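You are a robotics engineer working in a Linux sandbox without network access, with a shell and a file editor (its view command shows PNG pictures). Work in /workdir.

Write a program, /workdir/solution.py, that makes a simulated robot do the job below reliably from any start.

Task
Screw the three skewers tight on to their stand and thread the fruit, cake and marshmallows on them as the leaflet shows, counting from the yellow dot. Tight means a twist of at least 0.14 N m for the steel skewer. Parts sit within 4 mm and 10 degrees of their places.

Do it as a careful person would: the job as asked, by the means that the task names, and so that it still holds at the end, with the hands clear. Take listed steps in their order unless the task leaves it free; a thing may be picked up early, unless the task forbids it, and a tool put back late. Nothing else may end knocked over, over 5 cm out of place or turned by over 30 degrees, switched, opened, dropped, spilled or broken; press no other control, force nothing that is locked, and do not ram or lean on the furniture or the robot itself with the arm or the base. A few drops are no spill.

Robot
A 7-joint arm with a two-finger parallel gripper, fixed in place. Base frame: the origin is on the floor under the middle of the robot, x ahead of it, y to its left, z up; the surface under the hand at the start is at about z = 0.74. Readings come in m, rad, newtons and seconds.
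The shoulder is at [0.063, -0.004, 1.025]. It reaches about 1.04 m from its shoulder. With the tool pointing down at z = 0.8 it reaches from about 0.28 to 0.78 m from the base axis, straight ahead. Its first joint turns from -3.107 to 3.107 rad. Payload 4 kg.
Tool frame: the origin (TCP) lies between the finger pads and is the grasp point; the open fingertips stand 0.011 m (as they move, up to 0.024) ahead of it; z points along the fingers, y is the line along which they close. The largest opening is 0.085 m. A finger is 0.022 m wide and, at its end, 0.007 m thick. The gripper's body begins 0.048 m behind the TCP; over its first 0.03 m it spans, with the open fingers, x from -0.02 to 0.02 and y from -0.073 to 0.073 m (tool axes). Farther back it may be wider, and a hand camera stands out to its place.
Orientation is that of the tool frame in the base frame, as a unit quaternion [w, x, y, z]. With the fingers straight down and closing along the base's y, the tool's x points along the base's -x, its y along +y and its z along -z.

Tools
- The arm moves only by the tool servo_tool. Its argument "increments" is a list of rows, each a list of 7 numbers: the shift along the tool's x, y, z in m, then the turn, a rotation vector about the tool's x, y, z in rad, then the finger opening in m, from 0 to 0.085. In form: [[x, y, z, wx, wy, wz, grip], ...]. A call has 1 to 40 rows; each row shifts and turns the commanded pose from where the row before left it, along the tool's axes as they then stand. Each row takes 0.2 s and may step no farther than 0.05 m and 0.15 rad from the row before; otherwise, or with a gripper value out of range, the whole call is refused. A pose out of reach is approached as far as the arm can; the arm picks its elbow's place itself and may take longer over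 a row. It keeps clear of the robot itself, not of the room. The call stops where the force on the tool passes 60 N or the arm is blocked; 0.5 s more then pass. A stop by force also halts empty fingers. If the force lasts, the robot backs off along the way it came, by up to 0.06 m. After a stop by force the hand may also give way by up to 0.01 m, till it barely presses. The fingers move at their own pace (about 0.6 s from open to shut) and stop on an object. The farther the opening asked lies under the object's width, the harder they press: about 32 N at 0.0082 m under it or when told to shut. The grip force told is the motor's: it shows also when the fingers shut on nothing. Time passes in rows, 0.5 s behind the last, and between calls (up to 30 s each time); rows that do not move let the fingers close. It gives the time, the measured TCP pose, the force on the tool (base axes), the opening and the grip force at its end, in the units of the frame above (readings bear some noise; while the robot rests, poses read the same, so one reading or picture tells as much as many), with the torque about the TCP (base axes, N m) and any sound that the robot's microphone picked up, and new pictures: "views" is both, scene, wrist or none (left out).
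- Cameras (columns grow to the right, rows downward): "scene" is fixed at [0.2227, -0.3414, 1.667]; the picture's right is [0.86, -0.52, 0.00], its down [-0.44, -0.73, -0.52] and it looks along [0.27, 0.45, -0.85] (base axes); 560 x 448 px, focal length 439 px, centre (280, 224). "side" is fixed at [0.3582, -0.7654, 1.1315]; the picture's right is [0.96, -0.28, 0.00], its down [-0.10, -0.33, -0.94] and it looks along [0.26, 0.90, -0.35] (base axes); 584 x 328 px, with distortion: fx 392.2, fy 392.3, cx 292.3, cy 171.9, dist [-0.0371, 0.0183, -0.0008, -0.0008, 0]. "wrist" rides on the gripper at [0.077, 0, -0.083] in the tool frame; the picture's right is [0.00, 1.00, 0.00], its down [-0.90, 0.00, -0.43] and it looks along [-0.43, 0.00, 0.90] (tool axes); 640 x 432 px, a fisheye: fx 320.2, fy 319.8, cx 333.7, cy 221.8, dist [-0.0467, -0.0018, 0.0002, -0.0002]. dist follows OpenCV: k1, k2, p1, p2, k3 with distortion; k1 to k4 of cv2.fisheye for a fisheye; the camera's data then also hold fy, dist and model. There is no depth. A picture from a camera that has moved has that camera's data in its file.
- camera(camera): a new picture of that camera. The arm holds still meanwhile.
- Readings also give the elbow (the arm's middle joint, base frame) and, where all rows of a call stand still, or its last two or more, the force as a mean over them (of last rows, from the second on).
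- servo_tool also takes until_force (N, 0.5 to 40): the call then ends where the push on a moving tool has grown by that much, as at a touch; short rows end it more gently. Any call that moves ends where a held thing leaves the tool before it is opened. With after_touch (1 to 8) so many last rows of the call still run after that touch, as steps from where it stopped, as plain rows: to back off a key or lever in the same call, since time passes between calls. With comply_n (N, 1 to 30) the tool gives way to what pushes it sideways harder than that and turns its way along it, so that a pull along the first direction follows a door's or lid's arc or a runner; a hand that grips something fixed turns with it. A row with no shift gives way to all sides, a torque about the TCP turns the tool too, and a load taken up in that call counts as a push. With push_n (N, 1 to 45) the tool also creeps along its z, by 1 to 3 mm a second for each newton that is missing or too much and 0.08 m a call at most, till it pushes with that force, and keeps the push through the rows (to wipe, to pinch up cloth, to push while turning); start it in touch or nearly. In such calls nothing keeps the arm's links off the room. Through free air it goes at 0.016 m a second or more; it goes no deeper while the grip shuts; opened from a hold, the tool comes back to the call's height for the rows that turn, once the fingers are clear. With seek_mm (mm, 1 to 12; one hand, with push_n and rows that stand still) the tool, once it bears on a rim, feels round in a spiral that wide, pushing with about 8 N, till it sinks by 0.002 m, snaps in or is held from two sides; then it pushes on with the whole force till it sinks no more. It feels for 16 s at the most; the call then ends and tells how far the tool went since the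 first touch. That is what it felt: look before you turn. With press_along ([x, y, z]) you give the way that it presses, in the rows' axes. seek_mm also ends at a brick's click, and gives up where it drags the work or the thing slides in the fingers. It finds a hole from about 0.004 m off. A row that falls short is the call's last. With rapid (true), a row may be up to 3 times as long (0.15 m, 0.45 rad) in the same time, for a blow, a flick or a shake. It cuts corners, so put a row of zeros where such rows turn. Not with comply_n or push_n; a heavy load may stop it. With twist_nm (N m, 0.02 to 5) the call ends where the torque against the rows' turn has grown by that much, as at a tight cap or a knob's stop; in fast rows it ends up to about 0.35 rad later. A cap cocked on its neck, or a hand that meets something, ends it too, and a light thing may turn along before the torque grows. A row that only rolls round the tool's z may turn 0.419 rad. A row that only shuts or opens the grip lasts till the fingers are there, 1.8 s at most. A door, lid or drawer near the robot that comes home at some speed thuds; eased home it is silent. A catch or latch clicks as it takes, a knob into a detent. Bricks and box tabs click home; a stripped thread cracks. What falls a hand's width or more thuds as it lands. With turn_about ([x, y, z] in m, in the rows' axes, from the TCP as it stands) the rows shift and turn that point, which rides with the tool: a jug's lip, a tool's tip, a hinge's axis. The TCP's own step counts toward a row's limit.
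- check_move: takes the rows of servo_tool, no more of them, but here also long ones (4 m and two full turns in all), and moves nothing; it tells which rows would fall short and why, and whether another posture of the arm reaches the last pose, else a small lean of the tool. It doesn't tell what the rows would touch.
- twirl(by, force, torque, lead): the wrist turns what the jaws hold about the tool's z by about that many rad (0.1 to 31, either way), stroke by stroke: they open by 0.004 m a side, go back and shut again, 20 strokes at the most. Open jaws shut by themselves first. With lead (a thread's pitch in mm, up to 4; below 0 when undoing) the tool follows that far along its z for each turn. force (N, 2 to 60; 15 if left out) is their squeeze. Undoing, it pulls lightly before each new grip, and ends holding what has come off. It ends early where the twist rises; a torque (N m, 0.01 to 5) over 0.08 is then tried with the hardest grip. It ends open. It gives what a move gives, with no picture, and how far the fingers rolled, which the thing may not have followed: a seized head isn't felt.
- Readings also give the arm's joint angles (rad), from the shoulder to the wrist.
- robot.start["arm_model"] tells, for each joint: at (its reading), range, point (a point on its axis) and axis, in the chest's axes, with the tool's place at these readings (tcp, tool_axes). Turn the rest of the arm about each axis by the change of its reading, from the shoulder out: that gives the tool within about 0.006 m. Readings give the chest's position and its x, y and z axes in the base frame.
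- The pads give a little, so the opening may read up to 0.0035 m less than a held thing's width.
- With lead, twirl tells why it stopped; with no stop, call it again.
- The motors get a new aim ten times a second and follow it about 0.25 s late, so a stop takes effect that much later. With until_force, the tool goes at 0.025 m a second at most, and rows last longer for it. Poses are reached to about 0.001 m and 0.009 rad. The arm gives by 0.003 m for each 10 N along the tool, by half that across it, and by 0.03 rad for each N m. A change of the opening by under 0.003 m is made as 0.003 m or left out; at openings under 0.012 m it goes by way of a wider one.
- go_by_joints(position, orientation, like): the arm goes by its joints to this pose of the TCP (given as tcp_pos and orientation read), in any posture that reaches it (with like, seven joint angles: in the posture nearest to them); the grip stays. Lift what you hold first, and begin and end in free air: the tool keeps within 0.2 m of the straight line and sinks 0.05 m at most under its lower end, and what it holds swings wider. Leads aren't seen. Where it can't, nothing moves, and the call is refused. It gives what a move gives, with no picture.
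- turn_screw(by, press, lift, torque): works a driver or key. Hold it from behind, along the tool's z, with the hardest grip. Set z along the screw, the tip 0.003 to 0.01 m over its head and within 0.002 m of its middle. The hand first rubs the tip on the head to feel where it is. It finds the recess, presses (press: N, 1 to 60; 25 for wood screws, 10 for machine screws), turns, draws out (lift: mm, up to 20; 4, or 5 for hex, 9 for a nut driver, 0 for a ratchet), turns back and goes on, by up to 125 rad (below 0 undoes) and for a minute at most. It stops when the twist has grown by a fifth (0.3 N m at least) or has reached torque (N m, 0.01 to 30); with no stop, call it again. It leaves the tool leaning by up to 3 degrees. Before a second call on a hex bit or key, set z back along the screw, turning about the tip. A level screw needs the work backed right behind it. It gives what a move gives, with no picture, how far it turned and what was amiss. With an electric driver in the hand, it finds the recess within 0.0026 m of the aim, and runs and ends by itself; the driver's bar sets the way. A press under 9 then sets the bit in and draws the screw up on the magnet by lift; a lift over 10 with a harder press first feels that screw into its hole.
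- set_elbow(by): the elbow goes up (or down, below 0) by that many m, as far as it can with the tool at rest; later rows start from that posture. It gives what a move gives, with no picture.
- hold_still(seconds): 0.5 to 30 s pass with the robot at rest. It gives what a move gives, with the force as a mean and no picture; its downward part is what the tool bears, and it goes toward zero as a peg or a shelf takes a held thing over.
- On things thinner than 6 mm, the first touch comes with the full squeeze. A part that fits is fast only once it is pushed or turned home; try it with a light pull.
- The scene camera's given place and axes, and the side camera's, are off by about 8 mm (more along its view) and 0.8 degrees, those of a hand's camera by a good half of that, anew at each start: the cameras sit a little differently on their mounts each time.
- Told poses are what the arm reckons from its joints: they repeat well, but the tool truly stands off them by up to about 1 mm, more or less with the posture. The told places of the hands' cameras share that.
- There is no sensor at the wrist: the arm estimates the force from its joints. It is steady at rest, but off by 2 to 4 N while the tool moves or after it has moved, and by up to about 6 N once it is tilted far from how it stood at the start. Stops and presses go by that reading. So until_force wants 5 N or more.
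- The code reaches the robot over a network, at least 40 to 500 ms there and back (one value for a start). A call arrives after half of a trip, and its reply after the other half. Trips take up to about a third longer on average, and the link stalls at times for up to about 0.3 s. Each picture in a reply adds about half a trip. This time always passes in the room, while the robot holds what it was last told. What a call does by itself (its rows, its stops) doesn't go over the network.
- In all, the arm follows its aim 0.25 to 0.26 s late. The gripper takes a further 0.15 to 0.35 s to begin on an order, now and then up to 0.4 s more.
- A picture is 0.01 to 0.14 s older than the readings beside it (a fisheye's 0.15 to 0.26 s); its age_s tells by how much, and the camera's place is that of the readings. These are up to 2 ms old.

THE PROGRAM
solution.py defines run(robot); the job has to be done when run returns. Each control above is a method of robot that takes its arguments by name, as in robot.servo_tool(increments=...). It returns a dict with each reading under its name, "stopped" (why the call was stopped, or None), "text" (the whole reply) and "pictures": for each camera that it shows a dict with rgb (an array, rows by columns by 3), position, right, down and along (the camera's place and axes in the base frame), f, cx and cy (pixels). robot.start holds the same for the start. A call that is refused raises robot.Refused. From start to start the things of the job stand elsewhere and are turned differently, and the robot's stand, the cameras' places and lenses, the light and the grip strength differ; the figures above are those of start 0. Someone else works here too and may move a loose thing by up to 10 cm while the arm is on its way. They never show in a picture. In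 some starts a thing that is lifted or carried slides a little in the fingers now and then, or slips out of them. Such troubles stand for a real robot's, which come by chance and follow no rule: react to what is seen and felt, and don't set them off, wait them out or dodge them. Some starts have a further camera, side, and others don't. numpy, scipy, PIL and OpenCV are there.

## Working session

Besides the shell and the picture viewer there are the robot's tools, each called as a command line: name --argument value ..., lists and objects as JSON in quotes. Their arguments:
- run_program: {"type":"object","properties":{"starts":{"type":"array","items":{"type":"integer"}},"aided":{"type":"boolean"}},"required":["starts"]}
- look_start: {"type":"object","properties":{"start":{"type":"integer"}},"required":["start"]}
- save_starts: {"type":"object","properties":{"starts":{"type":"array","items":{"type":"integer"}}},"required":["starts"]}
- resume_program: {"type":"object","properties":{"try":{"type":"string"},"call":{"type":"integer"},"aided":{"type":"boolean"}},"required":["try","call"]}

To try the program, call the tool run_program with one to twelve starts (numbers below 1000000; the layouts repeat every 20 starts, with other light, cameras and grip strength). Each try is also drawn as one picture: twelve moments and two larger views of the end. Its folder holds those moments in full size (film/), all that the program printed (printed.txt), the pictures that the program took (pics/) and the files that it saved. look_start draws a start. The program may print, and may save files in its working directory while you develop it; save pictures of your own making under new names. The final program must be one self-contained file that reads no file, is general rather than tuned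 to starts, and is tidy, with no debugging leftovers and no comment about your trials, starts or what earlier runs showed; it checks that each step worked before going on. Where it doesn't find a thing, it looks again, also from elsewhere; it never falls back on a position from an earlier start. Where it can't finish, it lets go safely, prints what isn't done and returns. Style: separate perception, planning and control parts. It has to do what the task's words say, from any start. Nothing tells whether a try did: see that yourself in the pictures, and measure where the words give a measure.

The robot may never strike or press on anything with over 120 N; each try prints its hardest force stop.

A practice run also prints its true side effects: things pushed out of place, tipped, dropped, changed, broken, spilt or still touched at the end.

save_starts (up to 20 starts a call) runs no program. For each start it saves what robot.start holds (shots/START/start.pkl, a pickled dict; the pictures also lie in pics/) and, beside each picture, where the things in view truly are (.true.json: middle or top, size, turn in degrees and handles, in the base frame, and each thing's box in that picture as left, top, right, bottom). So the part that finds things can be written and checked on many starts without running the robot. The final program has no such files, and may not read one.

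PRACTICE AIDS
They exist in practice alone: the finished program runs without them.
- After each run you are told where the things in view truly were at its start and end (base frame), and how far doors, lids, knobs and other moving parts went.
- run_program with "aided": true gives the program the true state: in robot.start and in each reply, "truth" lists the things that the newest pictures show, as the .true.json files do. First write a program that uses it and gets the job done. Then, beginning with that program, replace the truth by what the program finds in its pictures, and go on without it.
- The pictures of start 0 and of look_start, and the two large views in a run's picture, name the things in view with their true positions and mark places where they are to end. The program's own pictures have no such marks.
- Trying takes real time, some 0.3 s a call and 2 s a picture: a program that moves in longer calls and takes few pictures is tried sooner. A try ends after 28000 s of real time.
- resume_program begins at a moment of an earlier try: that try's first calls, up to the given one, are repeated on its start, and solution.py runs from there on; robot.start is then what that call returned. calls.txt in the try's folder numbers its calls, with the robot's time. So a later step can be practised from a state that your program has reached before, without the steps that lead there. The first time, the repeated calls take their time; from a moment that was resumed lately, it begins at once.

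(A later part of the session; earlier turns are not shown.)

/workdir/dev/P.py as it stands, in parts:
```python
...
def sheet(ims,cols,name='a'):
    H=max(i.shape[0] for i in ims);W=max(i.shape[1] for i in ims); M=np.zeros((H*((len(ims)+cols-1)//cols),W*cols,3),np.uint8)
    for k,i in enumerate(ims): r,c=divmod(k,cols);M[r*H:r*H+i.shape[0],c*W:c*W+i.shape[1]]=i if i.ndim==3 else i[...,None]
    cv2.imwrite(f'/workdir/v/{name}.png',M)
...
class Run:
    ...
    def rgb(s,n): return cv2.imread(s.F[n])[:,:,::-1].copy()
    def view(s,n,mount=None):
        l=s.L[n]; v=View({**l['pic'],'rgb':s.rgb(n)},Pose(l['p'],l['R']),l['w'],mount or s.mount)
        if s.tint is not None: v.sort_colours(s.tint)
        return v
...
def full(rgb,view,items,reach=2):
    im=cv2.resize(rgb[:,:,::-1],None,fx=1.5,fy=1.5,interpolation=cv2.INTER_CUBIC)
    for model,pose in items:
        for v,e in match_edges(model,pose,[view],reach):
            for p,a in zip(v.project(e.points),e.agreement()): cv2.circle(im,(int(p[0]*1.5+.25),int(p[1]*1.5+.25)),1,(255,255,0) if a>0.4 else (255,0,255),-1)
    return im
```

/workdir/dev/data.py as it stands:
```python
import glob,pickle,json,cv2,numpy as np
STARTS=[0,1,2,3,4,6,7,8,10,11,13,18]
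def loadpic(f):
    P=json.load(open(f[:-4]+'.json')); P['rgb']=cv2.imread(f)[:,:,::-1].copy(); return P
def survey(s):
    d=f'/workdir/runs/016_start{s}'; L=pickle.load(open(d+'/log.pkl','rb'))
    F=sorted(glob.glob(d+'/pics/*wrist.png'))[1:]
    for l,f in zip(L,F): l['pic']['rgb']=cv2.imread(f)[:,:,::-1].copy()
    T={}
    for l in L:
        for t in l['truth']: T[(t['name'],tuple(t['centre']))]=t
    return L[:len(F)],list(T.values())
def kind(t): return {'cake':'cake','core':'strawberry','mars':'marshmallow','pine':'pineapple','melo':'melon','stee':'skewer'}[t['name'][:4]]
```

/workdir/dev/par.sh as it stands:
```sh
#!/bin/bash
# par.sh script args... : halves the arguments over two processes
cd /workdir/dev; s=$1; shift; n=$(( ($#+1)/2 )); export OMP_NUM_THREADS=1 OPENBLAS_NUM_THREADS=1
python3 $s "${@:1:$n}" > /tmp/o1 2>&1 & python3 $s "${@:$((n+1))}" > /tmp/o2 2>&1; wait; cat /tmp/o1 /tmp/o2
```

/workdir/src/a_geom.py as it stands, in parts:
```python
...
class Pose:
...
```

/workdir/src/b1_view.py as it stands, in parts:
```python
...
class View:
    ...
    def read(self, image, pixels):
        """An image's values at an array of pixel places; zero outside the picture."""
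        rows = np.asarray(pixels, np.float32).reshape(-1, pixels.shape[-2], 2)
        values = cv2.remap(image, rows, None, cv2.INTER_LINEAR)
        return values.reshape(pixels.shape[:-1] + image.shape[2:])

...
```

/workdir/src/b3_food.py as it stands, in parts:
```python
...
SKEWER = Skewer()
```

```bash
cd /workdir && cat src/b2_things.py; cat dev/P.py; cat dev/t15.py; cat dev/ed.py
```

```text
class Chart:
    """The table seen from straight above: for each material, the share of views that show it."""

    CELL, CORNER, SHAPE = 0.002, np.array([0.28, -0.9]), (380, 900)

    def __init__(self, views, level):
        cells = np.indices(self.SHAPE).transpose(1, 2, 0)
        self.points = points = np.dstack([self.place(cells), np.full(self.SHAPE, level)])
        self.votes = np.zeros((len(PALETTE), *self.SHAPE), np.float32)
        self.light = np.zeros(self.SHAPE, np.float32)
        for view in views:
            pixels = view.project(points).astype(np.float32)
            height = view.pose.p[2] - level
            steep = height / np.linalg.norm(points - view.pose.p, axis=-1)
            weight = view.read(view.open, pixels) * (steep > 0.55) * steep ** 10 / height ** 2
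            materials = cv2.remap(view.materials, pixels, None, cv2.INTER_NEAREST)
            self.votes += weight * (materials == np.arange(len(PALETTE))[:, None, None])
            self.light += weight * view.read(view.colours[..., 2], pixels)
        total = self.votes.sum(0)
        self.votes /= total + 1e-9
        self.light /= total + 1e-9
        self.seen = total > 0
        self.on_table = np.zeros(self.SHAPE, np.uint8)
        table = cv2.findNonZero(self.thick(self.share("table") > 0.7, 0.04).astype(np.uint8))
        if table is not None:
            cv2.fillConvexPoly(self.on_table, cv2.convexHull(table), 1)

    def place(self, cells):
        return self.CORNER + self.CELL * np.asarray(cells)

    def read(self, image, points):
        cells = (np.asarray(points)[..., :2] - self.CORNER) / self.CELL
        return ndimage.map_coordinates(image, np.moveaxis(cells, -1, 0), order=1, output=np.float32)

    def share(self, material):
        return self.votes[list(PALETTE).index(material)]

    def disc(self, width):
        return cv2.getStructuringElement(cv2.MORPH_ELLIPSE, (int(width / self.CELL) | 1,) * 2)

    def thick(self, mask, thinnest):
        return cv2.morphologyEx(mask.astype(np.uint8), cv2.MORPH_OPEN, self.disc(thinnest)) > 0

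    def patches(self, mask, thinnest):
        """The places (n, 2) of each connected patch of a mask, once its thin parts are gone."""
        labels, count = ndimage.label(self.thick(mask, thinnest))
        return [self.place(np.argwhere(labels == k + 1)) for k in range(count)]

    def spots(self, image, least, allowed):
        """Places where an image is bright over about a piece's size, the plainest first."""
        inner, outer = (cv2.filter2D(image, -1, disc / disc.sum())
                        for disc in (self.disc(0.022), self.disc(0.064)))
        merit = (inner - outer) * allowed
        cells, found = np.indices(self.SHAPE).transpose(1, 2, 0), []
        while merit.max() > least and len(found) < 12:
            best = np.unravel_index(np.argmax(merit), self.SHAPE)
            merit[np.linalg.norm(cells - best, axis=-1) < 0.024 / self.CELL] = 0
            found.append(self.place(best))
        return found

    def covered(self, solid, margin):
        """The cells that a solid stands on."""
        flat = replace(solid, half=(*solid.half[:2], 1.0))
        return flat.distance(self.points) < margin


def rectangle(places):
    """Middle, half sizes and turn of the least rectangle round some places; its y is the long way."""
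    middle, sides, angle = cv2.minAreaRect(np.float32(places * 1000))
    angle = np.radians(angle) + (np.pi / 2 if sides[0] > sides[1] else 0.0)
    return np.array(middle) / 1000, np.sort(sides) / 2000, angle


class Stand:
    """The tray with three studs. Its frame lies on the table; the yellow dot is at its +y end."""

    material = "grey"
    HALF, CORNER, TOP = (0.055, 0.130), 0.030, 0.016
    DOT, DOT_RADIUS = np.array([-0.030, 0.108, 0.0163]), 0.010
    STUDS = np.array([(0.0, y, 0.016) for y in (0.080, 0.0, -0.080)])
    STUD_HEIGHT, STUD_RADIUS = 0.011, 0.0033

    def __init__(self, pose):
        self.pose = pose
        self.bare = np.ones(len(self.STUDS), bool)
        self.stacks = [[] for _ in self.STUDS]
        corners = lathe([(self.CORNER, self.TOP)], np.subtract(self.HALF, self.CORNER))
        self.rim = evenly(corners, np.linalg.norm(np.roll(corners, -1, 0) - corners, axis=1), 0.008)

    def contours(self, view, pose):
        points, directions = pose.apply(self.rim[0]), self.rim[1] @ pose.R.T
        far = (np.cross(directions, UP) * (view.pose.p - points)).sum(1) < 0.02
        studs = [circle(pose @ Pose(stud + self.STUD_HEIGHT * UP), self.STUD_RADIUS, 12)
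                 for stud in self.STUDS[self.bare]]
        dot = circle(pose @ Pose(self.DOT), self.DOT_RADIUS, 48)
        return [], [(points[far], directions[far]), dot, *studs]

    def seat(self, number, height=0.0):
        """The pose at some height over a stud's foot, with the stand's axes."""
        return self.pose @ Pose(self.STUDS[number] + height * UP)

    def filled(self, number, layers=None):
        """How high over its stud's foot a skewer's knob and pieces reach."""
        return SKEWER.KNOB_HEIGHT + sum(food.height for food in self.stacks[number][:layers])

    def place_of(self, number, layer, food):
        return self.seat(number, self.filled(number, layer) + food.height / 2)

    def load(self):
        """The kinds and poses of all that the stand carries."""
        return ([(SKEWER, self.seat(k)) for k in np.flatnonzero(~self.bare)]
                + [(food, self.place_of(k, layer, food))
                   for k, stack in enumerate(self.stacks) for layer, food in enumerate(stack)])

    def tray(self):
        return Solid(self.pose @ Pose(self.TOP / 2 * UP), (*self.HALF, self.TOP / 2), self.CORNER)

    def solids(self):
        studs = [cylinder(self.seat(k).p, self.seat(k, self.STUD_HEIGHT).p, 0.004)
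                 for k in np.flatnonzero(self.bare)]
        return [self.tray(), *studs, *(solid for kind, pose in self.load() for solid in kind.solids(pose))]

    def confirm(self, views, leeway=0.003):
        """Fits the stand to new views; tells whether they show it at or near its place."""
        pose, agreement = fit_pose(self, self.pose, views, (leeway, leeway, 1e-4, 1e-4, 1e-4, 4 * leeway),
                                   (6, 4, 3, 2, 2))
        if agreement > 0.35:
            self.pose = pose
        return agreement > 0.35

    def dot_pixel(self, view, reach=2.0):
        """The middle of the yellow blob that lies within so many of its radii of the dot's place."""
        dot = self.pose @ Pose(self.DOT)
        size = self.DOT_RADIUS * view.sharpness(dot.p)
        if not size or not view.shows(circle(dot, 1.5 * self.DOT_RADIUS, 8)[0]).all():
            return None
        yellow = view.mask("pineapple", "cake", "board") & (view.colours[..., 2] > -0.45)
        _, _, stats, middles = cv2.connectedComponentsWithStats(yellow)
        misses = np.linalg.norm(middles - view.project(dot.p), axis=1)
        misses[np.abs(stats[:, cv2.CC_STAT_AREA] / (np.pi * size ** 2) - 1) > 0.6] = np.inf
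        return middles[np.argmin(misses)] if misses.min() < reach * size else None

    def add(self, kind, number):
        if kind is SKEWER:
            self.bare[number] = False
        else:
            self.stacks[number].append(kind)

    def find_piece(self, food, number, layer, view):
        """The piece that a view shows in the top layer of a stack; None if it is not there."""
        place = self.place_of(number, layer, food)
        seen = best_of([Thing.fit(food, place @ Pose(np.zeros(3), about(2, yaw)), [view],
                                  (0.002, 0.002, 0.001, 0.01, 0.01, 0.3), (6, 4, 3, 2, 2))
                        for yaw in np.radians([0, 20, -20, 40, -40] if food.square else [0])])
        return seen if seen.score > 0.45 and seen.share([view]) > 0.6 else None

    def follow(self, views):
        """Finds the stand again in views of the whole table, wherever it now is."""
        if not self.confirm(views) and (found := Stand.find(views, self.pose.p[2])):
            self.pose = found.pose
        return self.confirm(views)

    @classmethod
    def find(cls, views, level):
        chart = Chart(views, level + cls.TOP)
        dots = [patch.mean(0) for patch in chart.patches(chart.share("pineapple") > 0.4, 0.008)]
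        dark = (chart.share("grey") > 0.5) & (chart.light < -0.25)
        for patch in chart.patches(ndimage.binary_fill_holes(dark) & chart.on_table, 0.05):
            middle, half, angle = rectangle(patch)
            if np.abs(half - cls.HALF).max() < 0.015:
                for yaw in (angle, angle + np.pi):
                    pose = Pose(np.array([*middle, level]), about(2, yaw))
                    if any(np.linalg.norm(dot - pose.apply(cls.DOT)[:2]) < 0.016 for dot in dots):
                        return cls(pose)
        return None


MOUNT_DOUBT = np.repeat([0.004, 0.006], 3)


def mount_pose(error):
    return Pose(error[:3], turn(error[3:6]))


def calibrate_on_dot(stand, views):
    """Moves the stand to where the views' rays to its dot meet; gives the mount's error, roughly."""
    sightings = [(view, pixel) for view in views if (pixel := stand.dot_pixel(view)) is not None]
    if len(sightings) < 3:
        return np.zeros(6)

    def misses(unknowns):
        for view, _ in sightings:
            view.pose = view.told @ mount_pose(unknowns)
        return np.concatenate([(view.project(unknowns[6:]) - pixel) / 0.3 for view, pixel in sightings]
                              + [unknowns[:6] / MOUNT_DOUBT])

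    dot = stand.pose.apply(stand.DOT)
    found = least_squares(misses, np.concatenate([np.zeros(6), dot]), x_scale=0.001, loss="soft_l1").x
    stand.pose = stand.pose.shifted(found[6:] - dot)
    return found[:6]


def calibrate(stand, views):
    """Finds the camera's true place on the hand and the stand's pose; tells how well they fit."""
    level, error = stand.pose.p[2], calibrate_on_dot(stand, views)
    if abs(stand.pose.p[2] - level) < 0.007:
        stand.pose.p[2] = level
    stiffness = 0.1 / np.square([1, 1, 1e-5, 1e-5, 1e-5, 1, *MOUNT_DOUBT])
    for reach in (4, 3, 2, 2, 1.5, 1.5):
        for view in views:
            view.settle(mount_pose(error))
        found = match_edges(stand, stand.pose, views, reach)
        rows = [np.hstack([edges.pose_rows(stand.pose.p),
                           -edges.pose_rows(view.pose.p) @ np.kron(np.eye(2), view.pose.R)])
                for view, edges in found]
        step = robust_step(np.vstack(rows), np.concatenate([e.offsets for _, e in found]),
                           np.concatenate([e.weights for _, e in found]), reach / 3, stiffness,
                           np.concatenate([np.zeros(6), -error]))
        stand.pose, error = stand.pose.nudged(step[:6]), error + step[6:]
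    return mount_pose(error), np.concatenate([e.agreement() for _, e in found]).mean()


import glob,sys
sys.path.insert(0,'/workdir/dev')
for _f in sorted(glob.glob('/workdir/src/[a-e]*.py')): exec(compile(open(_f).read(),_f,'exec'))
from data import *
def views_of(L,mount=Pose(np.zeros(3))): return [View(l['pic'],Pose(l['p'],l['R']),l['w'],mount) for l in L if l['cam']=='wrist']
def draw(rgb,view,model,pose,size=60,sc=4,reach=2):
    c=view.project(pose.p); x0,y0=int(c[0]-size),int(c[1]-size)
    M=np.float32([[sc,0,-x0*sc+sc/2],[0,sc,-y0*sc+sc/2]]); im=cv2.warpAffine(rgb[:,:,::-1],M,(2*size*sc,2*size*sc),flags=cv2.INTER_CUBIC)
    for v,e in match_edges(model,pose,[view],reach):
        for p,a in zip(v.project(e.points),e.agreement()):
            cv2.circle(im,(int((p[0]-x0)*sc+sc/2),int((p[1]-y0)*sc+sc/2)),1,(255,255,0) if a>0.4 else (255,0,255),-1)
    return im
def sheet(ims,cols,name='a'):
    H=max(i.shape[0] for i in ims);W=max(i.shape[1] for i in ims); M=np.zeros((H*((len(ims)+cols-1)//cols),W*cols,3),np.uint8)
    for k,i in enumerate(ims): r,c=divmod(k,cols);M[r*H:r*H+i.shape[0],c*W:c*W+i.shape[1]]=i if i.ndim==3 else i[...,None]
    cv2.imwrite(f'/workdir/v/{name}.png',M)
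def tint_of(V): return table_tint(V,0.74)
def calibrated(s):
    m,p,R,t=pickle.load(open('/workdir/dev/cal2.pkl','rb'))[s]; L,T=survey(s); V=views_of(L,mount_pose(m))
    for v in V: v.sort_colours(t)
    return L,T,V,Stand(Pose(p,R))
KINDS={'skewer':SKEWER,**FOODS}
class Run:
    def __init__(s,name):
        s.d=glob.glob(f'/workdir/runs/{name}*')[0] if '_' not in name else f'/workdir/runs/{name}'
        s.L={l['n']:l for l in pickle.load(open(s.d+'/log.pkl','rb'))}
        s.F=dict(zip(s.L,sorted(glob.glob(s.d+'/pics/*wrist.png'),key=lambda f:int(f.split('/')[-1].split('_')[0]))[-len(s.L):]))
        last=[l for l in s.L.values() if l['stand']]
        s.mount,s.tint=(Pose(*last[0]['mount']),last[0]['tint']) if last else (Pose(np.zeros(3)),None)
    def rgb(s,n): return cv2.imread(s.F[n])[:,:,::-1].copy()
    def view(s,n,mount=None):
        l=s.L[n]; v=View({**l['pic'],'rgb':s.rgb(n)},Pose(l['p'],l['R']),l['w'],mount or s.mount)
        if s.tint is not None: v.sort_colours(s.tint)
        return v
    def stand(s,n):
        p,b,k=s.L[n]['stand']; st=Stand(Pose(*p)); st.bare=b.copy(); st.stacks=[[FOODS[x] for x in a] for a in k]; return st
    def held(s,n):
        h=s.L[n]['held']; return h and Thing(KINDS[h[0]],Pose(*h[1]),h[2])
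    def by(s,name): return [n for n,l in s.L.items() if l['by'] and l['by'][0]==name]
def full(rgb,view,items,reach=2):
    im=cv2.resize(rgb[:,:,::-1],None,fx=1.5,fy=1.5,interpolation=cv2.INTER_CUBIC)
    for model,pose in items:
        for v,e in match_edges(model,pose,[view],reach):
            for p,a in zip(v.project(e.points),e.agreement()): cv2.circle(im,(int(p[0]*1.5+.25),int(p[1]*1.5+.25)),1,(255,255,0) if a>0.4 else (255,0,255),-1)
    return im
exec(open('/workdir/dev/P.py').read())
import time
ims=[]
for s in ([int(a) for a in sys.argv[1:]] or STARTS):
    L,T,V,st=calibrated(s); t0=time.time(); sc=Scene(st,V[:8],{k:3 for k in [SKEWER,*FOODS.values()]}); dt=time.time()-t0
    print('start',s,'t',round(dt,1),len(sc.things),'boards',[(np.array(b.half[:2])*2000).round().tolist() for b in sc.boards],'skewers',[round(float(t.score),2) for t in sc.things if t.kind is SKEWER])
    used=set(); ch=sc.clutter.chart; im=np.dstack([ch.share('table')*120,ch.share('table')*120+60*sc.free,(sc.clutter.field<0)*200+ch.share('board')*100]); ims.append(np.ascontiguousarray(im[::-2,::-2]).clip(0,255).astype(np.uint8))
    for t in T:
        k=kind(t); c=np.array(t['centre']); cand=[x for x in sc.things if x.kind.name==k]
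        mid=lambda x:x.pose.apply(0.081*UP) if k=='skewer' else x.pose.p
        x=min(cand,key=lambda x:np.linalg.norm(mid(x)-c)) if cand else None
        if x is None or np.linalg.norm(mid(x)-c)>0.02: print('   MISSED',k,c,t['tilt']); continue
        used.add(id(x)); tilt=np.degrees(np.arccos(x.pose.axis[2])); e=(mid(x)-c)*1000
        dt=abs(tilt-t['tilt']); dt=dt if k in('strawberry','skewer') else min(dt,abs(180-tilt-t['tilt']))
        dy=np.degrees(wrap(np.arctan2(x.pose.R[1,0],x.pose.R[0,0])-np.radians(t['yaw']),np.pi/2)) if k in('cake','pineapple') and t['tilt']<10 else 0
        if np.abs(e).max()>2.5 or dt>8 or abs(dy)>5 or x.score<0.8 or t['tilt']>10: print('  ',k,c,e.round(1),'tilt',round(tilt),t['tilt'],'dyaw',round(dy),'score',round(x.score,2))
    for x in sc.things:
        if id(x) not in used and x.kind is not SKEWER: print('   EXTRA',x.kind.name,x.pose.p.round(3),round(x.score,2))
sheet(ims,4)
def sub(f,a,b):
    s=open(f).read(); assert s.count(a)==1,(f,a,s.count(a)); open(f,'w').write(s.replace(a,b))
def cut(f,a,b,new):
    s=open(f).read(); i=s.index(a); j=s.index(b,i) if b else len(s); open(f,'w').write(s[:i]+new+s[j:])
```

```bash
cd /workdir && (dev/par.sh t15.py 0 1 2 3 4 6 7 8 10 11 13 18 > /tmp/t15.out 2>&1 &) ; grep -h REFUSED runs/0{19,2*}_start*/dev.txt | cut -c1-420; cat dev/show.sh; dev/show.sh 025_start10 60 900 200 | head -120
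```

```text
  884.9   REFUSED go_by_joints it found no way there; nothing moved from [0.21, 0.1, 0.08, 1.59, -0.84, 0.03, -0.28] [0.714, 0.094, 1.362] {'position': [0.442, -0.065, 1.252], 'orientation': [-0.039, 0.347, -0.517, 0.781], 'like': [1.017, 0.2, 0.347, 2.325, -1.506, -1.718, -0.391]}
  889.2   REFUSED go_by_joints it found no way there; nothing moved from [0.58, 0.15, 0.18, 1.96, -1.17, -0.85, -0.34] [0.652, 0.028, 1.259] {'position': [0.442, -0.065, 1.252], 'orientation': [-0.039, 0.347, -0.517, 0.781], 'like': [1.017, 0.2, 0.347, 2.325, -1.506, -1.718, -0.391]}
 1971.8   REFUSED go_by_joints it found no way there; nothing moved from [0.55, 0.2, 0.01, 2.26, -1.89, -0.46, 0.92] [0.491, 0.104, 0.95] {'position': [0.52, 0.134, 1.084], 'orientation': [-0.051, 0.919, 0.12, 0.373], 'like': [0.296, -0.044, 0.0, 2.074, 0.065, 0.342, -0.089]}
 1971.8   REFUSED go_by_joints it found no way there; nothing moved from [0.55, 0.2, 0.01, 2.26, -1.89, -0.46, 0.92] [0.491, 0.104, 0.95] {'position': [0.548, 0.2, 1.064], 'orientation': [-0.178, 0.892, -0.046, 0.414], 'like': [0.423, 0.08, 0.007, 2.166, -0.912, -0.061, 0.417]}
 1977.6   REFUSED go_by_joints it found no way there; nothing moved from [0.31, 0.08, -0.11, 2.17, -0.87, -0.07, 0.37] [0.548, 0.2, 1.064] {'position': [0.52, 0.134, 1.084], 'orientation': [-0.051, 0.919, 0.12, 0.373], 'like': [0.296, -0.044, 0.0, 2.074, 0.065, 0.342, -0.089]}
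  943.3   REFUSED go_by_joints it found no way there; nothing moved from [0.46, 0.43, 0.02, 1.73, -1.51, -0.64, 0.8] [0.725, 0.115, 1.106] {'position': [0.683, 0.401, 1.105], 'orientation': [-0.338, 0.884, -0.228, 0.227], 'like': [0.608, 0.523, 0.182, 1.302, -0.527, 0.55, -0.651]}
  943.3   REFUSED go_by_joints it found no way there; nothing moved from [0.46, 0.43, 0.02, 1.73, -1.51, -0.64, 0.8] [0.725, 0.115, 1.106] {'position': [0.753, 0.326, 1.152], 'orientation': [-0.328, 0.807, -0.203, 0.448], 'like': [0.535, 0.476, 0.1, 1.516, -1.019, -0.044, 0.075]}
 1016.7   REFUSED go_by_joints it found no way there; nothing moved from [0.45, 0.42, -0.04, 1.68, -0.76, 0.37, 0.58] [0.599, 0.374, 1.034] {'position': [0.505, 0.078, 0.965], 'orientation': [0.0, 0.939, 0.0, 0.343], 'like': [0.308, 0.133, 0.0, 2.309, -1.689, -0.198, 1.452]}
  623.9   REFUSED go_by_joints it found no way there; nothing moved from [1.01, 1.09, -0.01, 0.76, 0.09, 1.72, 0.19] [0.371, 0.449, 0.849] {'position': [0.102, 0.39, 1.401], 'orientation': [-0.201, 0.685, 0.682, 0.161], 'like': [1.266, 0.061, -0.067, 0.712, -0.174, 1.87, 0.142]}
  626.7   REFUSED go_by_joints it found no way there; nothing moved from [1.12, 0.58, -0.08, 0.73, -0.02, 1.8, 0.16] [0.262, 0.505, 1.149] {'position': [0.102, 0.39, 1.401], 'orientation': [-0.201, 0.685, 0.682, 0.161], 'like': [1.266, 0.061, -0.067, 0.712, -0.174, 1.87, 0.142]}
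  628.2   REFUSED go_by_joints it found no way there; nothing moved from [1.16, 0.33, -0.14, 0.71, -0.06, 1.84, 0.13] [0.183, 0.467, 1.287] {'position': [0.102, 0.39, 1.401], 'orientation': [-0.201, 0.685, 0.682, 0.161], 'like': [1.266, 0.061, -0.067, 0.712, -0.174, 1.87, 0.142]}
  629.5   REFUSED go_by_joints it found no way there; nothing moved from [1.17, 0.19, -0.18, 0.72, -0.1, 1.85, 0.12] [0.141, 0.434, 1.347] {'position': [0.102, 0.39, 1.401], 'orientation': [-0.201, 0.685, 0.682, 0.161], 'like': [1.266, 0.061, -0.067, 0.712, -0.174, 1.87, 0.142]}
  445.9   REFUSED go_by_joints it found no way there; nothing moved from [-0.25, 0.36, 0.0, 2.14, -1.06, 0.34, -1.74] [0.541, -0.03, 0.906] {'position': [0.601, 0.056, 0.85], 'orientation': [0.188, -0.589, 0.731, -0.29], 'like': [0.323, 0.603, 0.001, 2.11, -1.189, -0.43, -0.828]}
  803.9   REFUSED go_by_joints it found no way there; nothing moved from [0.54, -0.26, -0.05, 2.4, -0.84, 0.33, -2.61] [0.322, 0.267, 1.044] {'position': [0.505, 0.225, 0.968], 'orientation': [-0.084, 0.814, -0.111, 0.565], 'like': [0.964, 0.539, 0.012, 2.431, -1.003, -1.113, -0.132]}
  803.9   REFUSED go_by_joints it found no way there; nothing moved from [0.54, -0.26, -0.05, 2.4, -0.84, 0.33, -2.61] [0.322, 0.267, 1.044] {'position': [0.447, 0.247, 0.979], 'orientation': [0.389, -0.625, 0.657, -0.162], 'like': [0.75, 0.142, -0.021, 2.416, -0.922, -0.391, -1.371]}
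  807.1   REFUSED go_by_joints it found no way there; nothing moved from [0.56, -0.05, -0.11, 2.41, -0.75, -0.03, -2.12] [0.392, 0.262, 1.01] {'position': [0.447, 0.247, 0.979], 'orientation': [0.389, -0.625, 0.657, -0.162], 'like': [0.75, 0.142, -0.021, 2.416, -0.922, -0.391, -1.371]}
 2247.8   REFUSED go_by_joints it found no way there; nothing moved from [0.43, 0.84, -0.01, 0.32, 0.01, 1.58, 1.45] [0.717, 0.301, 1.144] {'position': [0.998, 0.002, 1.342], 'orientation': [0.398, 0.536, 0.409, 0.622], 'like': [-0.091, 0.86, -0.172, 0.674, 1.068, -0.082, 0.278]}
  356.3   REFUSED go_by_joints it found no way there; nothing moved from [0.63, 0.64, -0.26, 1.58, -0.35, -0.06, 0.2] [0.563, 0.565, 1.013] {'position': [0.387, 0.31, 1.158], 'orientation': [-0.241, 0.619, -0.218, 0.715], 'like': [1.23, 0.493, -0.357, 2.252, -1.433, -1.844, -0.221]}
#!/bin/bash
# show.sh run t0 t1 : compact log
awk -v a=$2 -v b=$3 '$1>=a && $1<=b' runs/$1/dev.txt | grep -v "  pic \|feel_for_stud" | sed -e 's/stopped in row \([0-9]*\): the force on the tool changed.*/FORCE r\1/' -e 's/; the commanded pose.*//' -e "s/[(']//g" -e 's/, /,/g' -e 's/  */ /g' | cut -c1-${4:-170}
 94.1 calibrate [2.9,2.6,-3.3] [-0.4,0.0,-0.0] 0.69 stand [0.5851,-0.1999,0.74] 0.0
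 94.1 scene {} 2 boards 3.2s
 94.1 STEP set skewer 1 on its stud
 94.1 plan grasp az-144 lean25 roll0 cost 1.2 op20 at [0.45,-0.266,0.769] 0.2s
 111.7 refine skewer True [0.488,-0.237,0.756] tilt 95 [] 0.0s
 111.7 plan grasp az-144 lean25 roll0 cost 0.7 op20 at [0.451,-0.265,0.769] 0.2s
 126.0 plan delivery az30 lean70 roll-0 cost 0.4 op19 at [0.571,-0.128,0.805] 0.0s
 140.8 stand d [0.6,-0.6] -0.1 0.7
 140.8 plan delivery az30 lean70 roll-0 cost 0.4 op19 at [0.572,-0.129,0.805] 0.0s
 150.6 feel left 14.4 [0.5669,-0.1232,0.8115]
 156.2 feel left 7.3 [0.5708,-0.1274,0.8042]
 177.4 stand d [-0.8,0.6] 0.1 0.68
 193.9 STEP screw skewer 1 down
 197.7 stand d [-0.3,0.1] 0.1 0.65
 270.8 call 101 twirl screw_down [0.5838,-0.1195,0.8917] [-0.6,1.1,1.8] fingers rolled: 16.057 | strokes: 6
 300.7 call 102 twirl screw_down [0.5838,-0.1194,0.8913] [0.5,1.0,0.7] fingers rolled: 4.939 | strokes: 3
 304.1 STEP tighten skewer 1
 305.9 plan at_knob az16 lean55 roll0 cost 0.8 op45 at [0.572,-0.123,0.782] 0.0s
 319.6 stand d [0.8,-0.6] 0.0 0.63
 319.6 plan at_knob az16 lean55 roll0 cost 0.8 op45 at [0.573,-0.124,0.782] 0.0s
 326.7 feel left 1.2 [0.5766,-0.1292,0.7815]
 356.7 wrench 0.206
 382.6 wrench 0.587
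 384.5 STEP set skewer 2 on its stud
 384.5 plan grasp az-56 lean15 roll0 cost 4.9 op20 at [0.414,-0.531,0.77] 0.2s
 402.5 refine skewer True [0.389,-0.494,0.756] tilt 95 [] 0.0s
 402.5 plan grasp az-56 lean15 roll0 cost 4.2 op20 at [0.414,-0.53,0.77] 0.1s
 416.6 plan delivery az15 lean80 roll-0 cost 0.3 op19 at [0.567,-0.205,0.802] 0.0s
 435.6 stand d [0.3,0.8] 0.0 0.67
 435.6 plan delivery az15 lean80 roll-0 cost 0.3 op19 at [0.567,-0.205,0.802] 0.0s
 445.5 feel left 15.3 [0.5647,-0.1984,0.8093]
 451.1 feel left 8.1 [0.5674,-0.2044,0.802]
 472.9 stand d [-0.6,0.1] -0.1 0.59
 489.4 STEP screw skewer 2 down
 493.4 stand d [0.1,0.1] -0.0 0.64
 562.2 call 215 twirl screw_down [0.5839,-0.1992,0.8916] [-0.9,0.4,0.6] fingers rolled: 15.882 | strokes: 6
 592.4 call 216 twirl screw_down [0.5842,-0.1994,0.8906] [-0.7,0.6,0.7] fingers rolled: 5.114 | strokes: 3
 595.7 STEP tighten skewer 2
 597.3 plan at_knob az-4 lean55 roll0 cost 0.7 op45 at [0.572,-0.198,0.782] 0.0s
 610.8 stand d [0.2,-0.8] 0.1 0.69
 610.8 plan at_knob az-4 lean55 roll0 cost 0.7 op45 at [0.572,-0.199,0.782] 0.0s
 644.5 wrench 0.412
 670.1 wrench 0.305
 671.8 STEP set skewer 3 on its stud
 671.8 plan grasp az-36 lean55 roll0 cost 7.9 op20 at [0.783,-0.656,0.765] 0.8s
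 683.7 refine skewer True [0.827,-0.688,0.756] tilt 91 [err,[12.6,-9.7,-0.4],yaw,143.0,tilt,90)] 0.0s
 683.7 plan grasp az-37 lean51 roll0 cost 7.4 op20 at [0.768,-0.643,0.767] 0.2s
 687.6 refine skewer True [0.827,-0.688,0.755] tilt 91 [err,[12.3,-9.4,-0.9],yaw,143.0,tilt,90)] 0.0s
 687.6 plan grasp az-37 lean51 roll0 cost 7.3 op20 at [0.768,-0.643,0.766] 0.2s
 705.3 plan delivery az-105 lean40 roll-0 cost 0.6 op19 at [0.582,-0.292,0.834] 0.0s
 713.7 stand d [-0.2,1.1] 0.1 0.69
 713.7 plan delivery az-105 lean40 roll-0 cost 0.6 op19 at [0.582,-0.29,0.834] 0.0s
 730.3 feel left 1.1 [0.5833,-0.2888,0.826]
 733.9 feel left 1.5 [0.5824,-0.2919,0.8274]
 769.5 feel left 1.1 [0.5823,-0.2922,0.8266]
 809.0 feel left 1.0 [0.5848,-0.2847,0.8259]
 812.7 feel left 1.1 [0.5804,-0.2953,0.8267]
 826.9 feel left 1.0 [0.5849,-0.2948,0.8261]
 841.1 feel left 1.3 [0.5837,-0.2954,0.826]
 859.1 feel left 1.2 [0.5812,-0.2824,0.8258]
 885.2 PRINT set skewer 3 on its stud: the knob does not sink over the stud
```

```bash
cd /workdir && grep -n "  pic " runs/025_start10/dev.txt | awk '$2>670 && $2<1300' | head -40; dev/show.sh 025_start10 885 1500 170 | grep -v "feel left" | head -60
```

```text
82:  683.7   pic 271 hover<pick<fetch<set_skewer
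85:  687.6   pic 274 hover<pick<fetch<set_skewer
88:  705.3   pic 284 see_held<pick<fetch<set_skewer
90:  713.7   pic 288 see_held<line_up<set_skewer
93:  718.6   pic 292 see_held<line_up<set_skewer
103:  889.8   pic 433 take_stock
104:  900.0   pic 437 overview<take_stock
105:  905.5   pic 440 overview<take_stock
106:  912.5   pic 444 overview<take_stock
107:  917.8   pic 447 overview<take_stock
108:  923.4   pic 451 overview<take_stock
109:  929.7   pic 455 overview<take_stock
110:  936.6   pic 459 overview<take_stock
111:  942.1   pic 463 overview<take_stock
116:  955.3   pic 466 see_held<line_up<set_skewer
119:  960.4   pic 470 see_held<line_up<set_skewer
137: 1130.4   pic 611 take_stock
138: 1139.7   pic 615 overview<take_stock
139: 1145.4   pic 618 overview<take_stock
140: 1153.2   pic 622 overview<take_stock
141: 1157.5   pic 625 overview<take_stock
142: 1163.7   pic 629 overview<take_stock
143: 1169.4   pic 633 overview<take_stock
144: 1175.0   pic 637 overview<take_stock
145: 1181.4   pic 641 overview<take_stock
151: 1219.1   pic 653 hover<pick<fetch<set_skewer
158: 1240.4   pic 662 overview<take_stock
159: 1245.6   pic 665 overview<take_stock
160: 1250.6   pic 668 overview<take_stock
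161: 1255.5   pic 671 overview<take_stock
162: 1260.9   pic 674 overview<take_stock
163: 1265.5   pic 677 overview<take_stock
164: 1270.3   pic 680 overview<take_stock
165: 1275.2   pic 683 overview<take_stock
170: 1290.4   pic 687 hover<pick<fetch<set_skewer
 885.2 PRINT set skewer 3 on its stud: the knob does not sink over the stud
 942.1 stand d [-0.2,-0.5] 0.0 0.8
 942.1 stand d [-0.0,-0.0] 0.0 0.8
 942.1 scene {} 2 boards 4.6s
 942.1 plan delivery az-105 lean40 roll-0 cost 0.6 op19 at [0.582,-0.291,0.834] 0.0s
 955.3 stand d [-0.1,1.1] 0.0 0.7
 955.3 plan delivery az-105 lean40 roll-0 cost 0.6 op19 at [0.582,-0.29,0.834] 0.0s
 1125.8 PRINT set skewer 3 on its stud: the knob does not sink over the stud
 1181.4 stand d [0.2,-1.3] 0.0 0.77
 1181.4 stand d [0.0,-0.1] 0.0 0.77
 1181.4 scene {skew: 0,1)} 2 boards 5.0s
 1181.4 plan put_down az45 lean55 roll-0 cost 2.5 op17 at [0.59,0.32,0.764] 0.3s
 1208.8 plan grasp az-135 lean35 roll0 cost 2.3 op20 at [0.608,0.338,0.769] 0.2s
 1219.1 refine skewer True [0.654,0.377,0.756] tilt 95 [err,[18.2,18.1,-0.5],yaw,-65.0,tilt,95)] 0.0s
 1219.1 plan grasp az-136 lean35 roll0 cost 2.5 op20 at [0.618,0.343,0.768] 0.2s
 1226.8 call 656 servo_tool pick<fetch [0.6174,0.3431,0.7905] [-0.1,0.0,1.9] FORCE r14
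 1228.4 call 657 servo_tool pick<fetch [0.6176,0.3432,0.7905] [-0.4,-0.4,2.2] FORCE r3
 1228.4 PRINT set skewer 3 on its stud: the fingers met something on their way to the skewer
 1275.2 stand d [-0.0,-0.1] -0.1 0.8
 1275.2 stand d [-0.0,-0.0] -0.0 0.8
 1275.2 scene {} 2 boards 3.3s
 1275.2 plan grasp az-157 lean26 roll7 cost 3.1 op20 at [0.602,0.323,0.77] 0.2s
 1290.4 refine skewer True [0.635,0.357,0.756] tilt 95 [err,[-0.2,-0.6,-0.5],yaw,-66.0,tilt,95)] 0.0s
 1290.4 plan grasp az-157 lean26 roll7 cost 2.8 op20 at [0.602,0.324,0.77] 0.2s
 1304.0 plan delivery az8 lean70 roll-0 cost 0.3 op19 at [0.568,-0.282,0.805] 0.0s
 1317.9 stand d [0.2,-0.1] 0.1 0.73
 1317.9 plan delivery az8 lean70 roll-0 cost 0.3 op19 at [0.568,-0.283,0.805] 0.0s
 1356.4 stand d [0.3,0.3] -0.0 0.61
 1368.6 STEP screw skewer 3 down
 1372.3 stand d [0.2,0.1] 0.0 0.67
 1442.4 call 736 twirl screw_down [0.585,-0.2797,0.8915] [1.4,1.0,1.4] fingers rolled: 15.708 | strokes: 6
 1472.7 call 737 twirl screw_down [0.5853,-0.2793,0.8901] [0.1,1.1,-0.5] fingers rolled: 5.288 | strokes: 3
 1476.0 STEP tighten skewer 3
 1477.8 plan at_knob az-14 lean55 roll0 cost 0.7 op45 at [0.574,-0.277,0.782] 0.0s
 1491.4 stand d [-0.0,-0.3] 0.0 0.74
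 1491.4 plan at_knob az-14 lean55 roll0 cost 0.7 op45 at [0.573,-0.277,0.782] 0.0s
```

```bash
cd /workdir && cat > dev/t40.py <<'E'
exec(open('/workdir/dev/P.py').read())
r=Run('025_start10'); ims=[]
for n in (271,274,284,288,653,687):
    l=r.L[n]; v=r.view(n)
    items=[(SKEWER,Pose(*t[1])) for t in l['things'] if t[0]=='skewer']
    if l['held']: items=[(SKEWER,v.tool@Pose(*l['held'][1]))]
    ims.append(cv2.resize(full(r.rgb(n),v,items),None,fx=0.8,fy=0.8,interpolation=cv2.INTER_AREA))
sheet(ims,2)
E
python3 dev/t40.py; cat /tmp/t15.out
```

```text
(no output)
```

View /workdir/v/a.png

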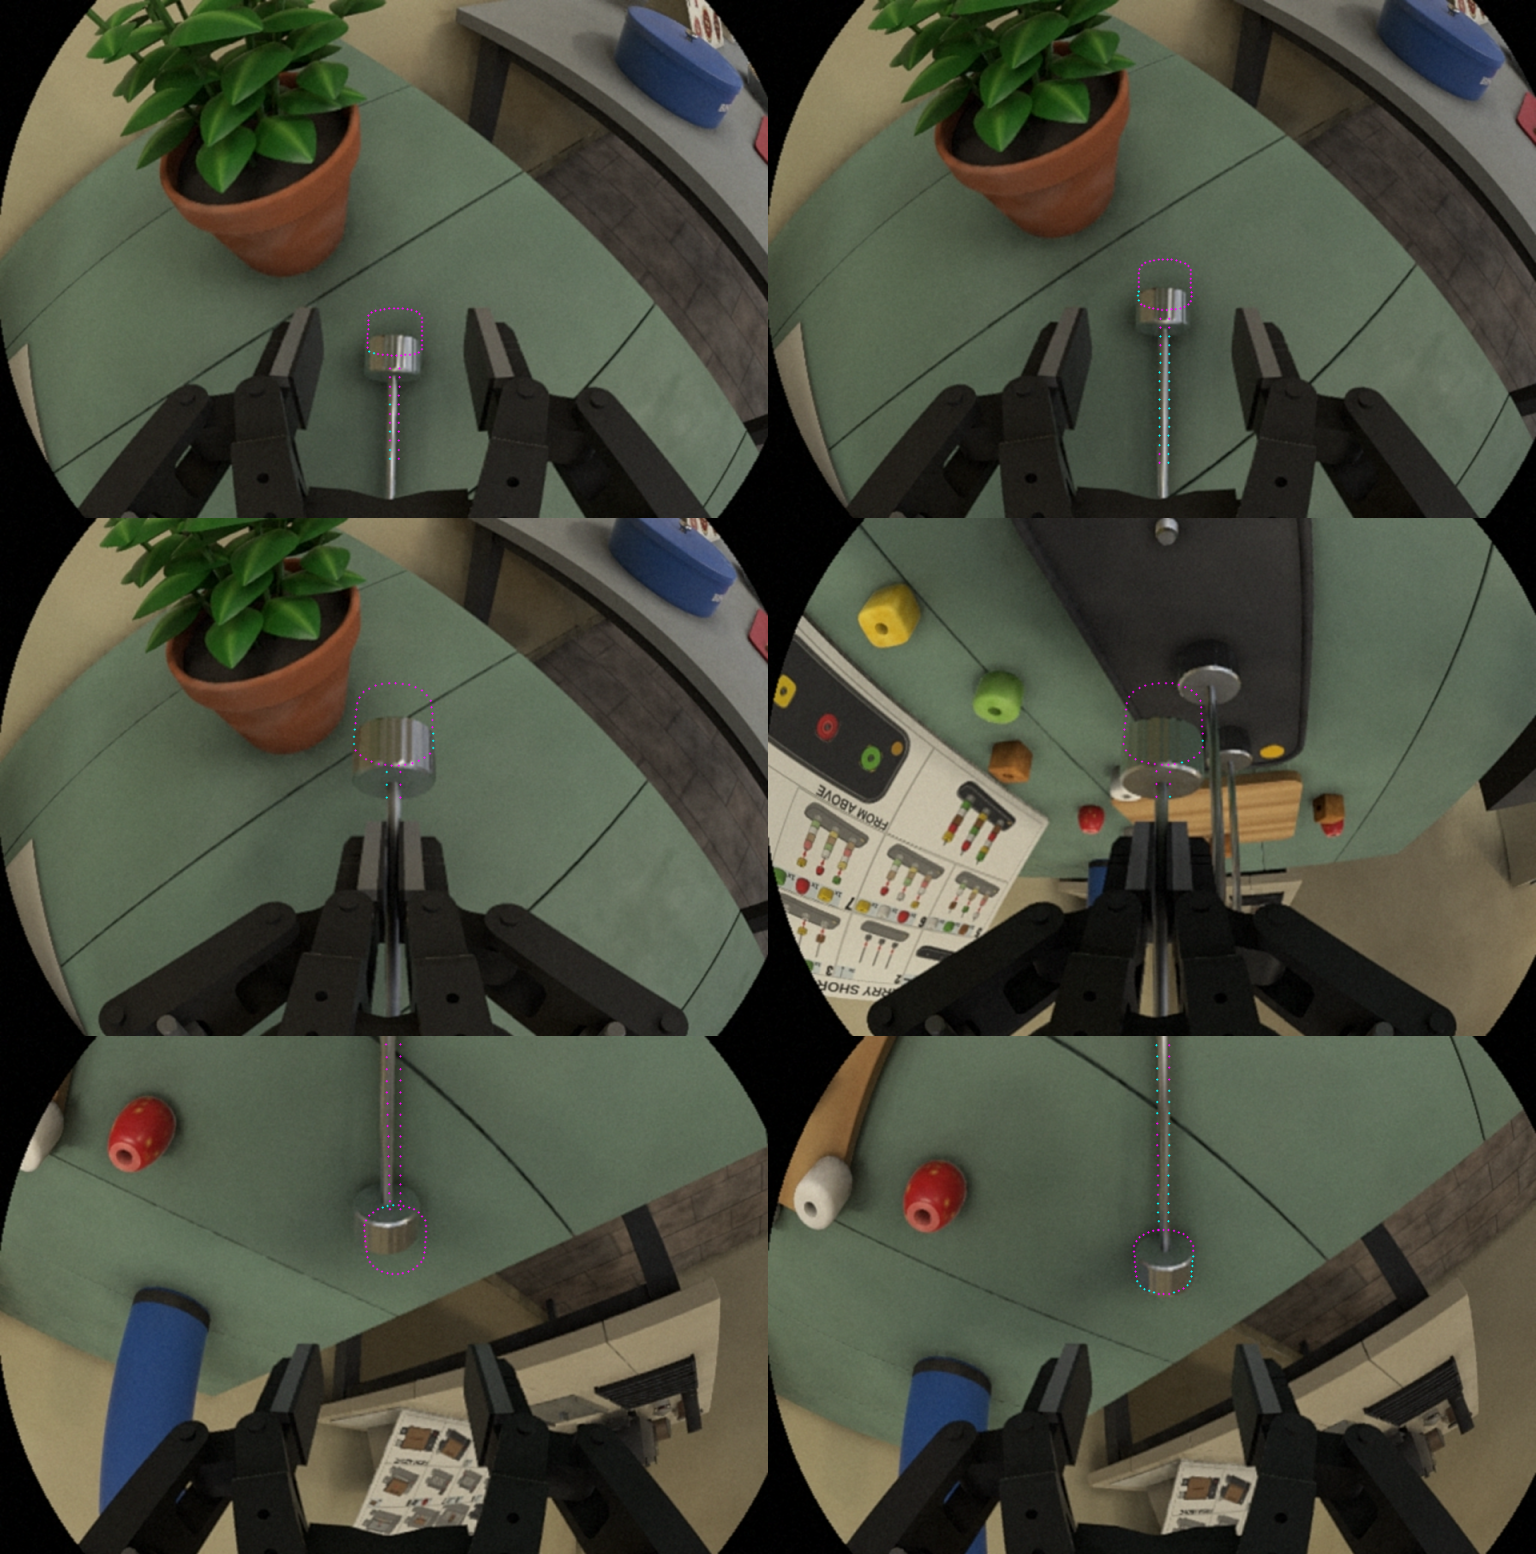

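```bash
cd /workdir && cat /tmp/t15.out | cut -c1-150; ls runs | grep -E "^0(17|19|2[0-9])" | tr '\n' ' '
```

```text
start 0 t 3.2 18 boards [[134.0, 202.0], [194.0, 204.0]] skewers [1.25, 1.24, 0.89]
   melon [ 0.617 -0.008  0.755] [-0.   0.1  0.7] tilt 90 90 dyaw 0 score 0.75
   pineapple [0.549 0.002 0.755] [ 0.1 -0.9  0.9] tilt 90 90 dyaw 0 score 0.73
   skewer [0.762 0.072 0.749] [-0.6 -0.4 -0.5] tilt 95 95 dyaw 0 score 1.25
start 1 t 4.6 18 boards [[134.0, 204.0], [194.0, 202.0]] skewers [1.37, 1.3, 1.24]
   strawberry [0.64  0.04  0.754] [-0.5 -1.7  0.2] tilt 101 91 dyaw 0 score 0.66
   skewer [ 0.489 -0.19   0.749] [-1.5 -0.8 -0.5] tilt 95 95 dyaw 0 score 1.24
start 2 t 2.7 18 boards [[134.0, 204.0], [194.0, 201.0]] skewers [1.33, 1.33, 1.01]
   strawberry [0.64  0.66  0.754] [-1.4  1.1 -0.1] tilt 101 103 dyaw 0 score 0.95
   skewer [ 0.823 -0.012  0.749] [ 0.5  1.9 -0.5] tilt 95 95 dyaw 0 score 1.01
start 3 t 5.0 18 boards [[194.0, 205.0], [134.0, 204.0]] skewers [1.34, 1.32, 1.28]
   marshmallow [0.495 0.25  0.753] [ 0.8 -0.9  1.3] tilt 90 90 dyaw 0 score 0.94
   pineapple [ 0.789 -0.182  0.75 ] [-0.5 -0.9 -0.3] tilt 0 0 dyaw -5 score 0.86
   skewer [ 0.712 -0.406  0.749] [-0.4 -1.6 -0.5] tilt 95 95 dyaw 0 score 1.28
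start 4 t 3.8 18 boards [[136.0, 202.0], [192.0, 200.0]] skewers [1.24, 1.22, 1.15]
   cake [0.707 0.293 0.754] [0.1 1.7 0. ] tilt 90 90 dyaw 0 score 0.68
   strawberry [0.58  0.371 0.754] [-0.2  1.1  0.1] tilt 101 103 dyaw 0 score 0.92
   skewer [0.728 0.077 0.749] [-0.1  0.9 -0.5] tilt 95 95 dyaw 0 score 1.22
start 6 t 3.7 18 boards [[135.0, 202.0], [196.0, 201.0]] skewers [1.34, 1.06, 0.88]
   strawberry [0.506 0.439 0.757] [-0.7 -0.2  1. ] tilt 30 26 dyaw 0 score 0.81
   skewer [0.699 0.166 0.749] [-0.7  0.5 -0.5] tilt 95 95 dyaw 0 score 1.34
start 7 t 3.1 18 boards [[132.0, 202.0], [194.0, 202.0]] skewers [1.38, 1.26, 1.25]
   cake [0.491 0.349 0.754] [ 1.9  0.6 -0.1] tilt 90 90 dyaw 0 score 0.94
   cake [0.748 0.227 0.754] [ 1.9 -0.3 -0. ] tilt 90 90 dyaw 0 score 0.8
   skewer [ 0.731 -0.073  0.749] [ 0.9 -0.  -0.5] tilt 95 95 dyaw 0 score 1.25
start 8 t 3.2 18 boards [[134.0, 202.0], [194.0, 202.0]] skewers [1.35, 1.33, 1.28]
   pineapple [ 0.62  -0.16   0.755] [0.1 0.8 1.6] tilt 28 30 dyaw 0 score 0.92
   skewer [ 0.44  -0.082  0.749] [-0.3  0.4 -0.5] tilt 95 95 dyaw 0 score 1.33
start 10 t 3.9 18 boards [[194.0, 202.0], [135.0, 202.0]] skewers [1.4, 1.19, 1.12]
   cake [0.491 0.058 0.754] [ 0.2 -0.4  0. ] tilt 90 90 dyaw 0 score 1.08
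   skewer [ 0.75  -0.629  0.755] [ 0.9 -0.2 -0.9] tilt 91 90 dyaw 0 score 1.12
start 11 t 3.4 18 boards [[136.0, 205.0], [194.0, 204.0]] skewers [1.36, 1.34, 1.25]
   pineapple [ 0.463 -0.315  0.75 ] [ 1.2 -1.7  0.1] tilt 0 0 dyaw -5 score 1.1
   pineapple [ 0.769 -0.265  0.75 ] [ 0.5 -1.   0.4] tilt 0 0 dyaw 5 score 1.04
   marshmallow [0.651 0.143 0.753] [ 0.4 -1.1  1.1] tilt 90 90 dyaw 0 score 1.07
   melon [ 0.639 -0.306  0.755] [-0.  -0.6  0.7] tilt 90 90 dyaw 0 score 0.89
   skewer [ 0.424 -0.358  0.749] [ 0.6 -0.5 -0.5] tilt 95 95 dyaw 0 score 1.34
start 13 t 3.0 18 boards [[132.0, 202.0], [194.0, 202.0]] skewers [1.42, 1.37, 1.32]
   pineapple [ 0.607 -0.488  0.757] [-2.  -0.  -0.6] tilt 29 28 dyaw 0 score 1.13
   skewer [ 0.757 -0.287  0.749] [-1.3 -0.4 -0.5] tilt 95 95 dyaw 0 score 1.32
start 18 t 2.8 18 boards [[134.0, 202.0], [194.0, 201.0]] skewers [1.39, 1.36, 1.3]
   cake [0.503 0.486 0.754] [-1.1 -0.8 -0. ] tilt 90 90 dyaw 0 score 1.07
   marshmallow [0.683 0.626 0.753] [-1.6 -2.2  0.9] tilt 90 90 dyaw 0 score 1.08
   pineapple [ 0.512 -0.066  0.756] [-2.3 -0.2  0.5] tilt 28 31 dyaw 0 score 1.09
   skewer [0.453 0.182 0.749] [-1.1 -0.1  2.3] tilt 94 95 dyaw 0 score 1.36
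017_start0 019_start0 019_start5 019_start9 020_start12 020_start5 020_start9 021_start5 022_start12 022_start29 022_start5 023_start5 024_start5 025_start10 025_start20 025_start4 025_start6 
```

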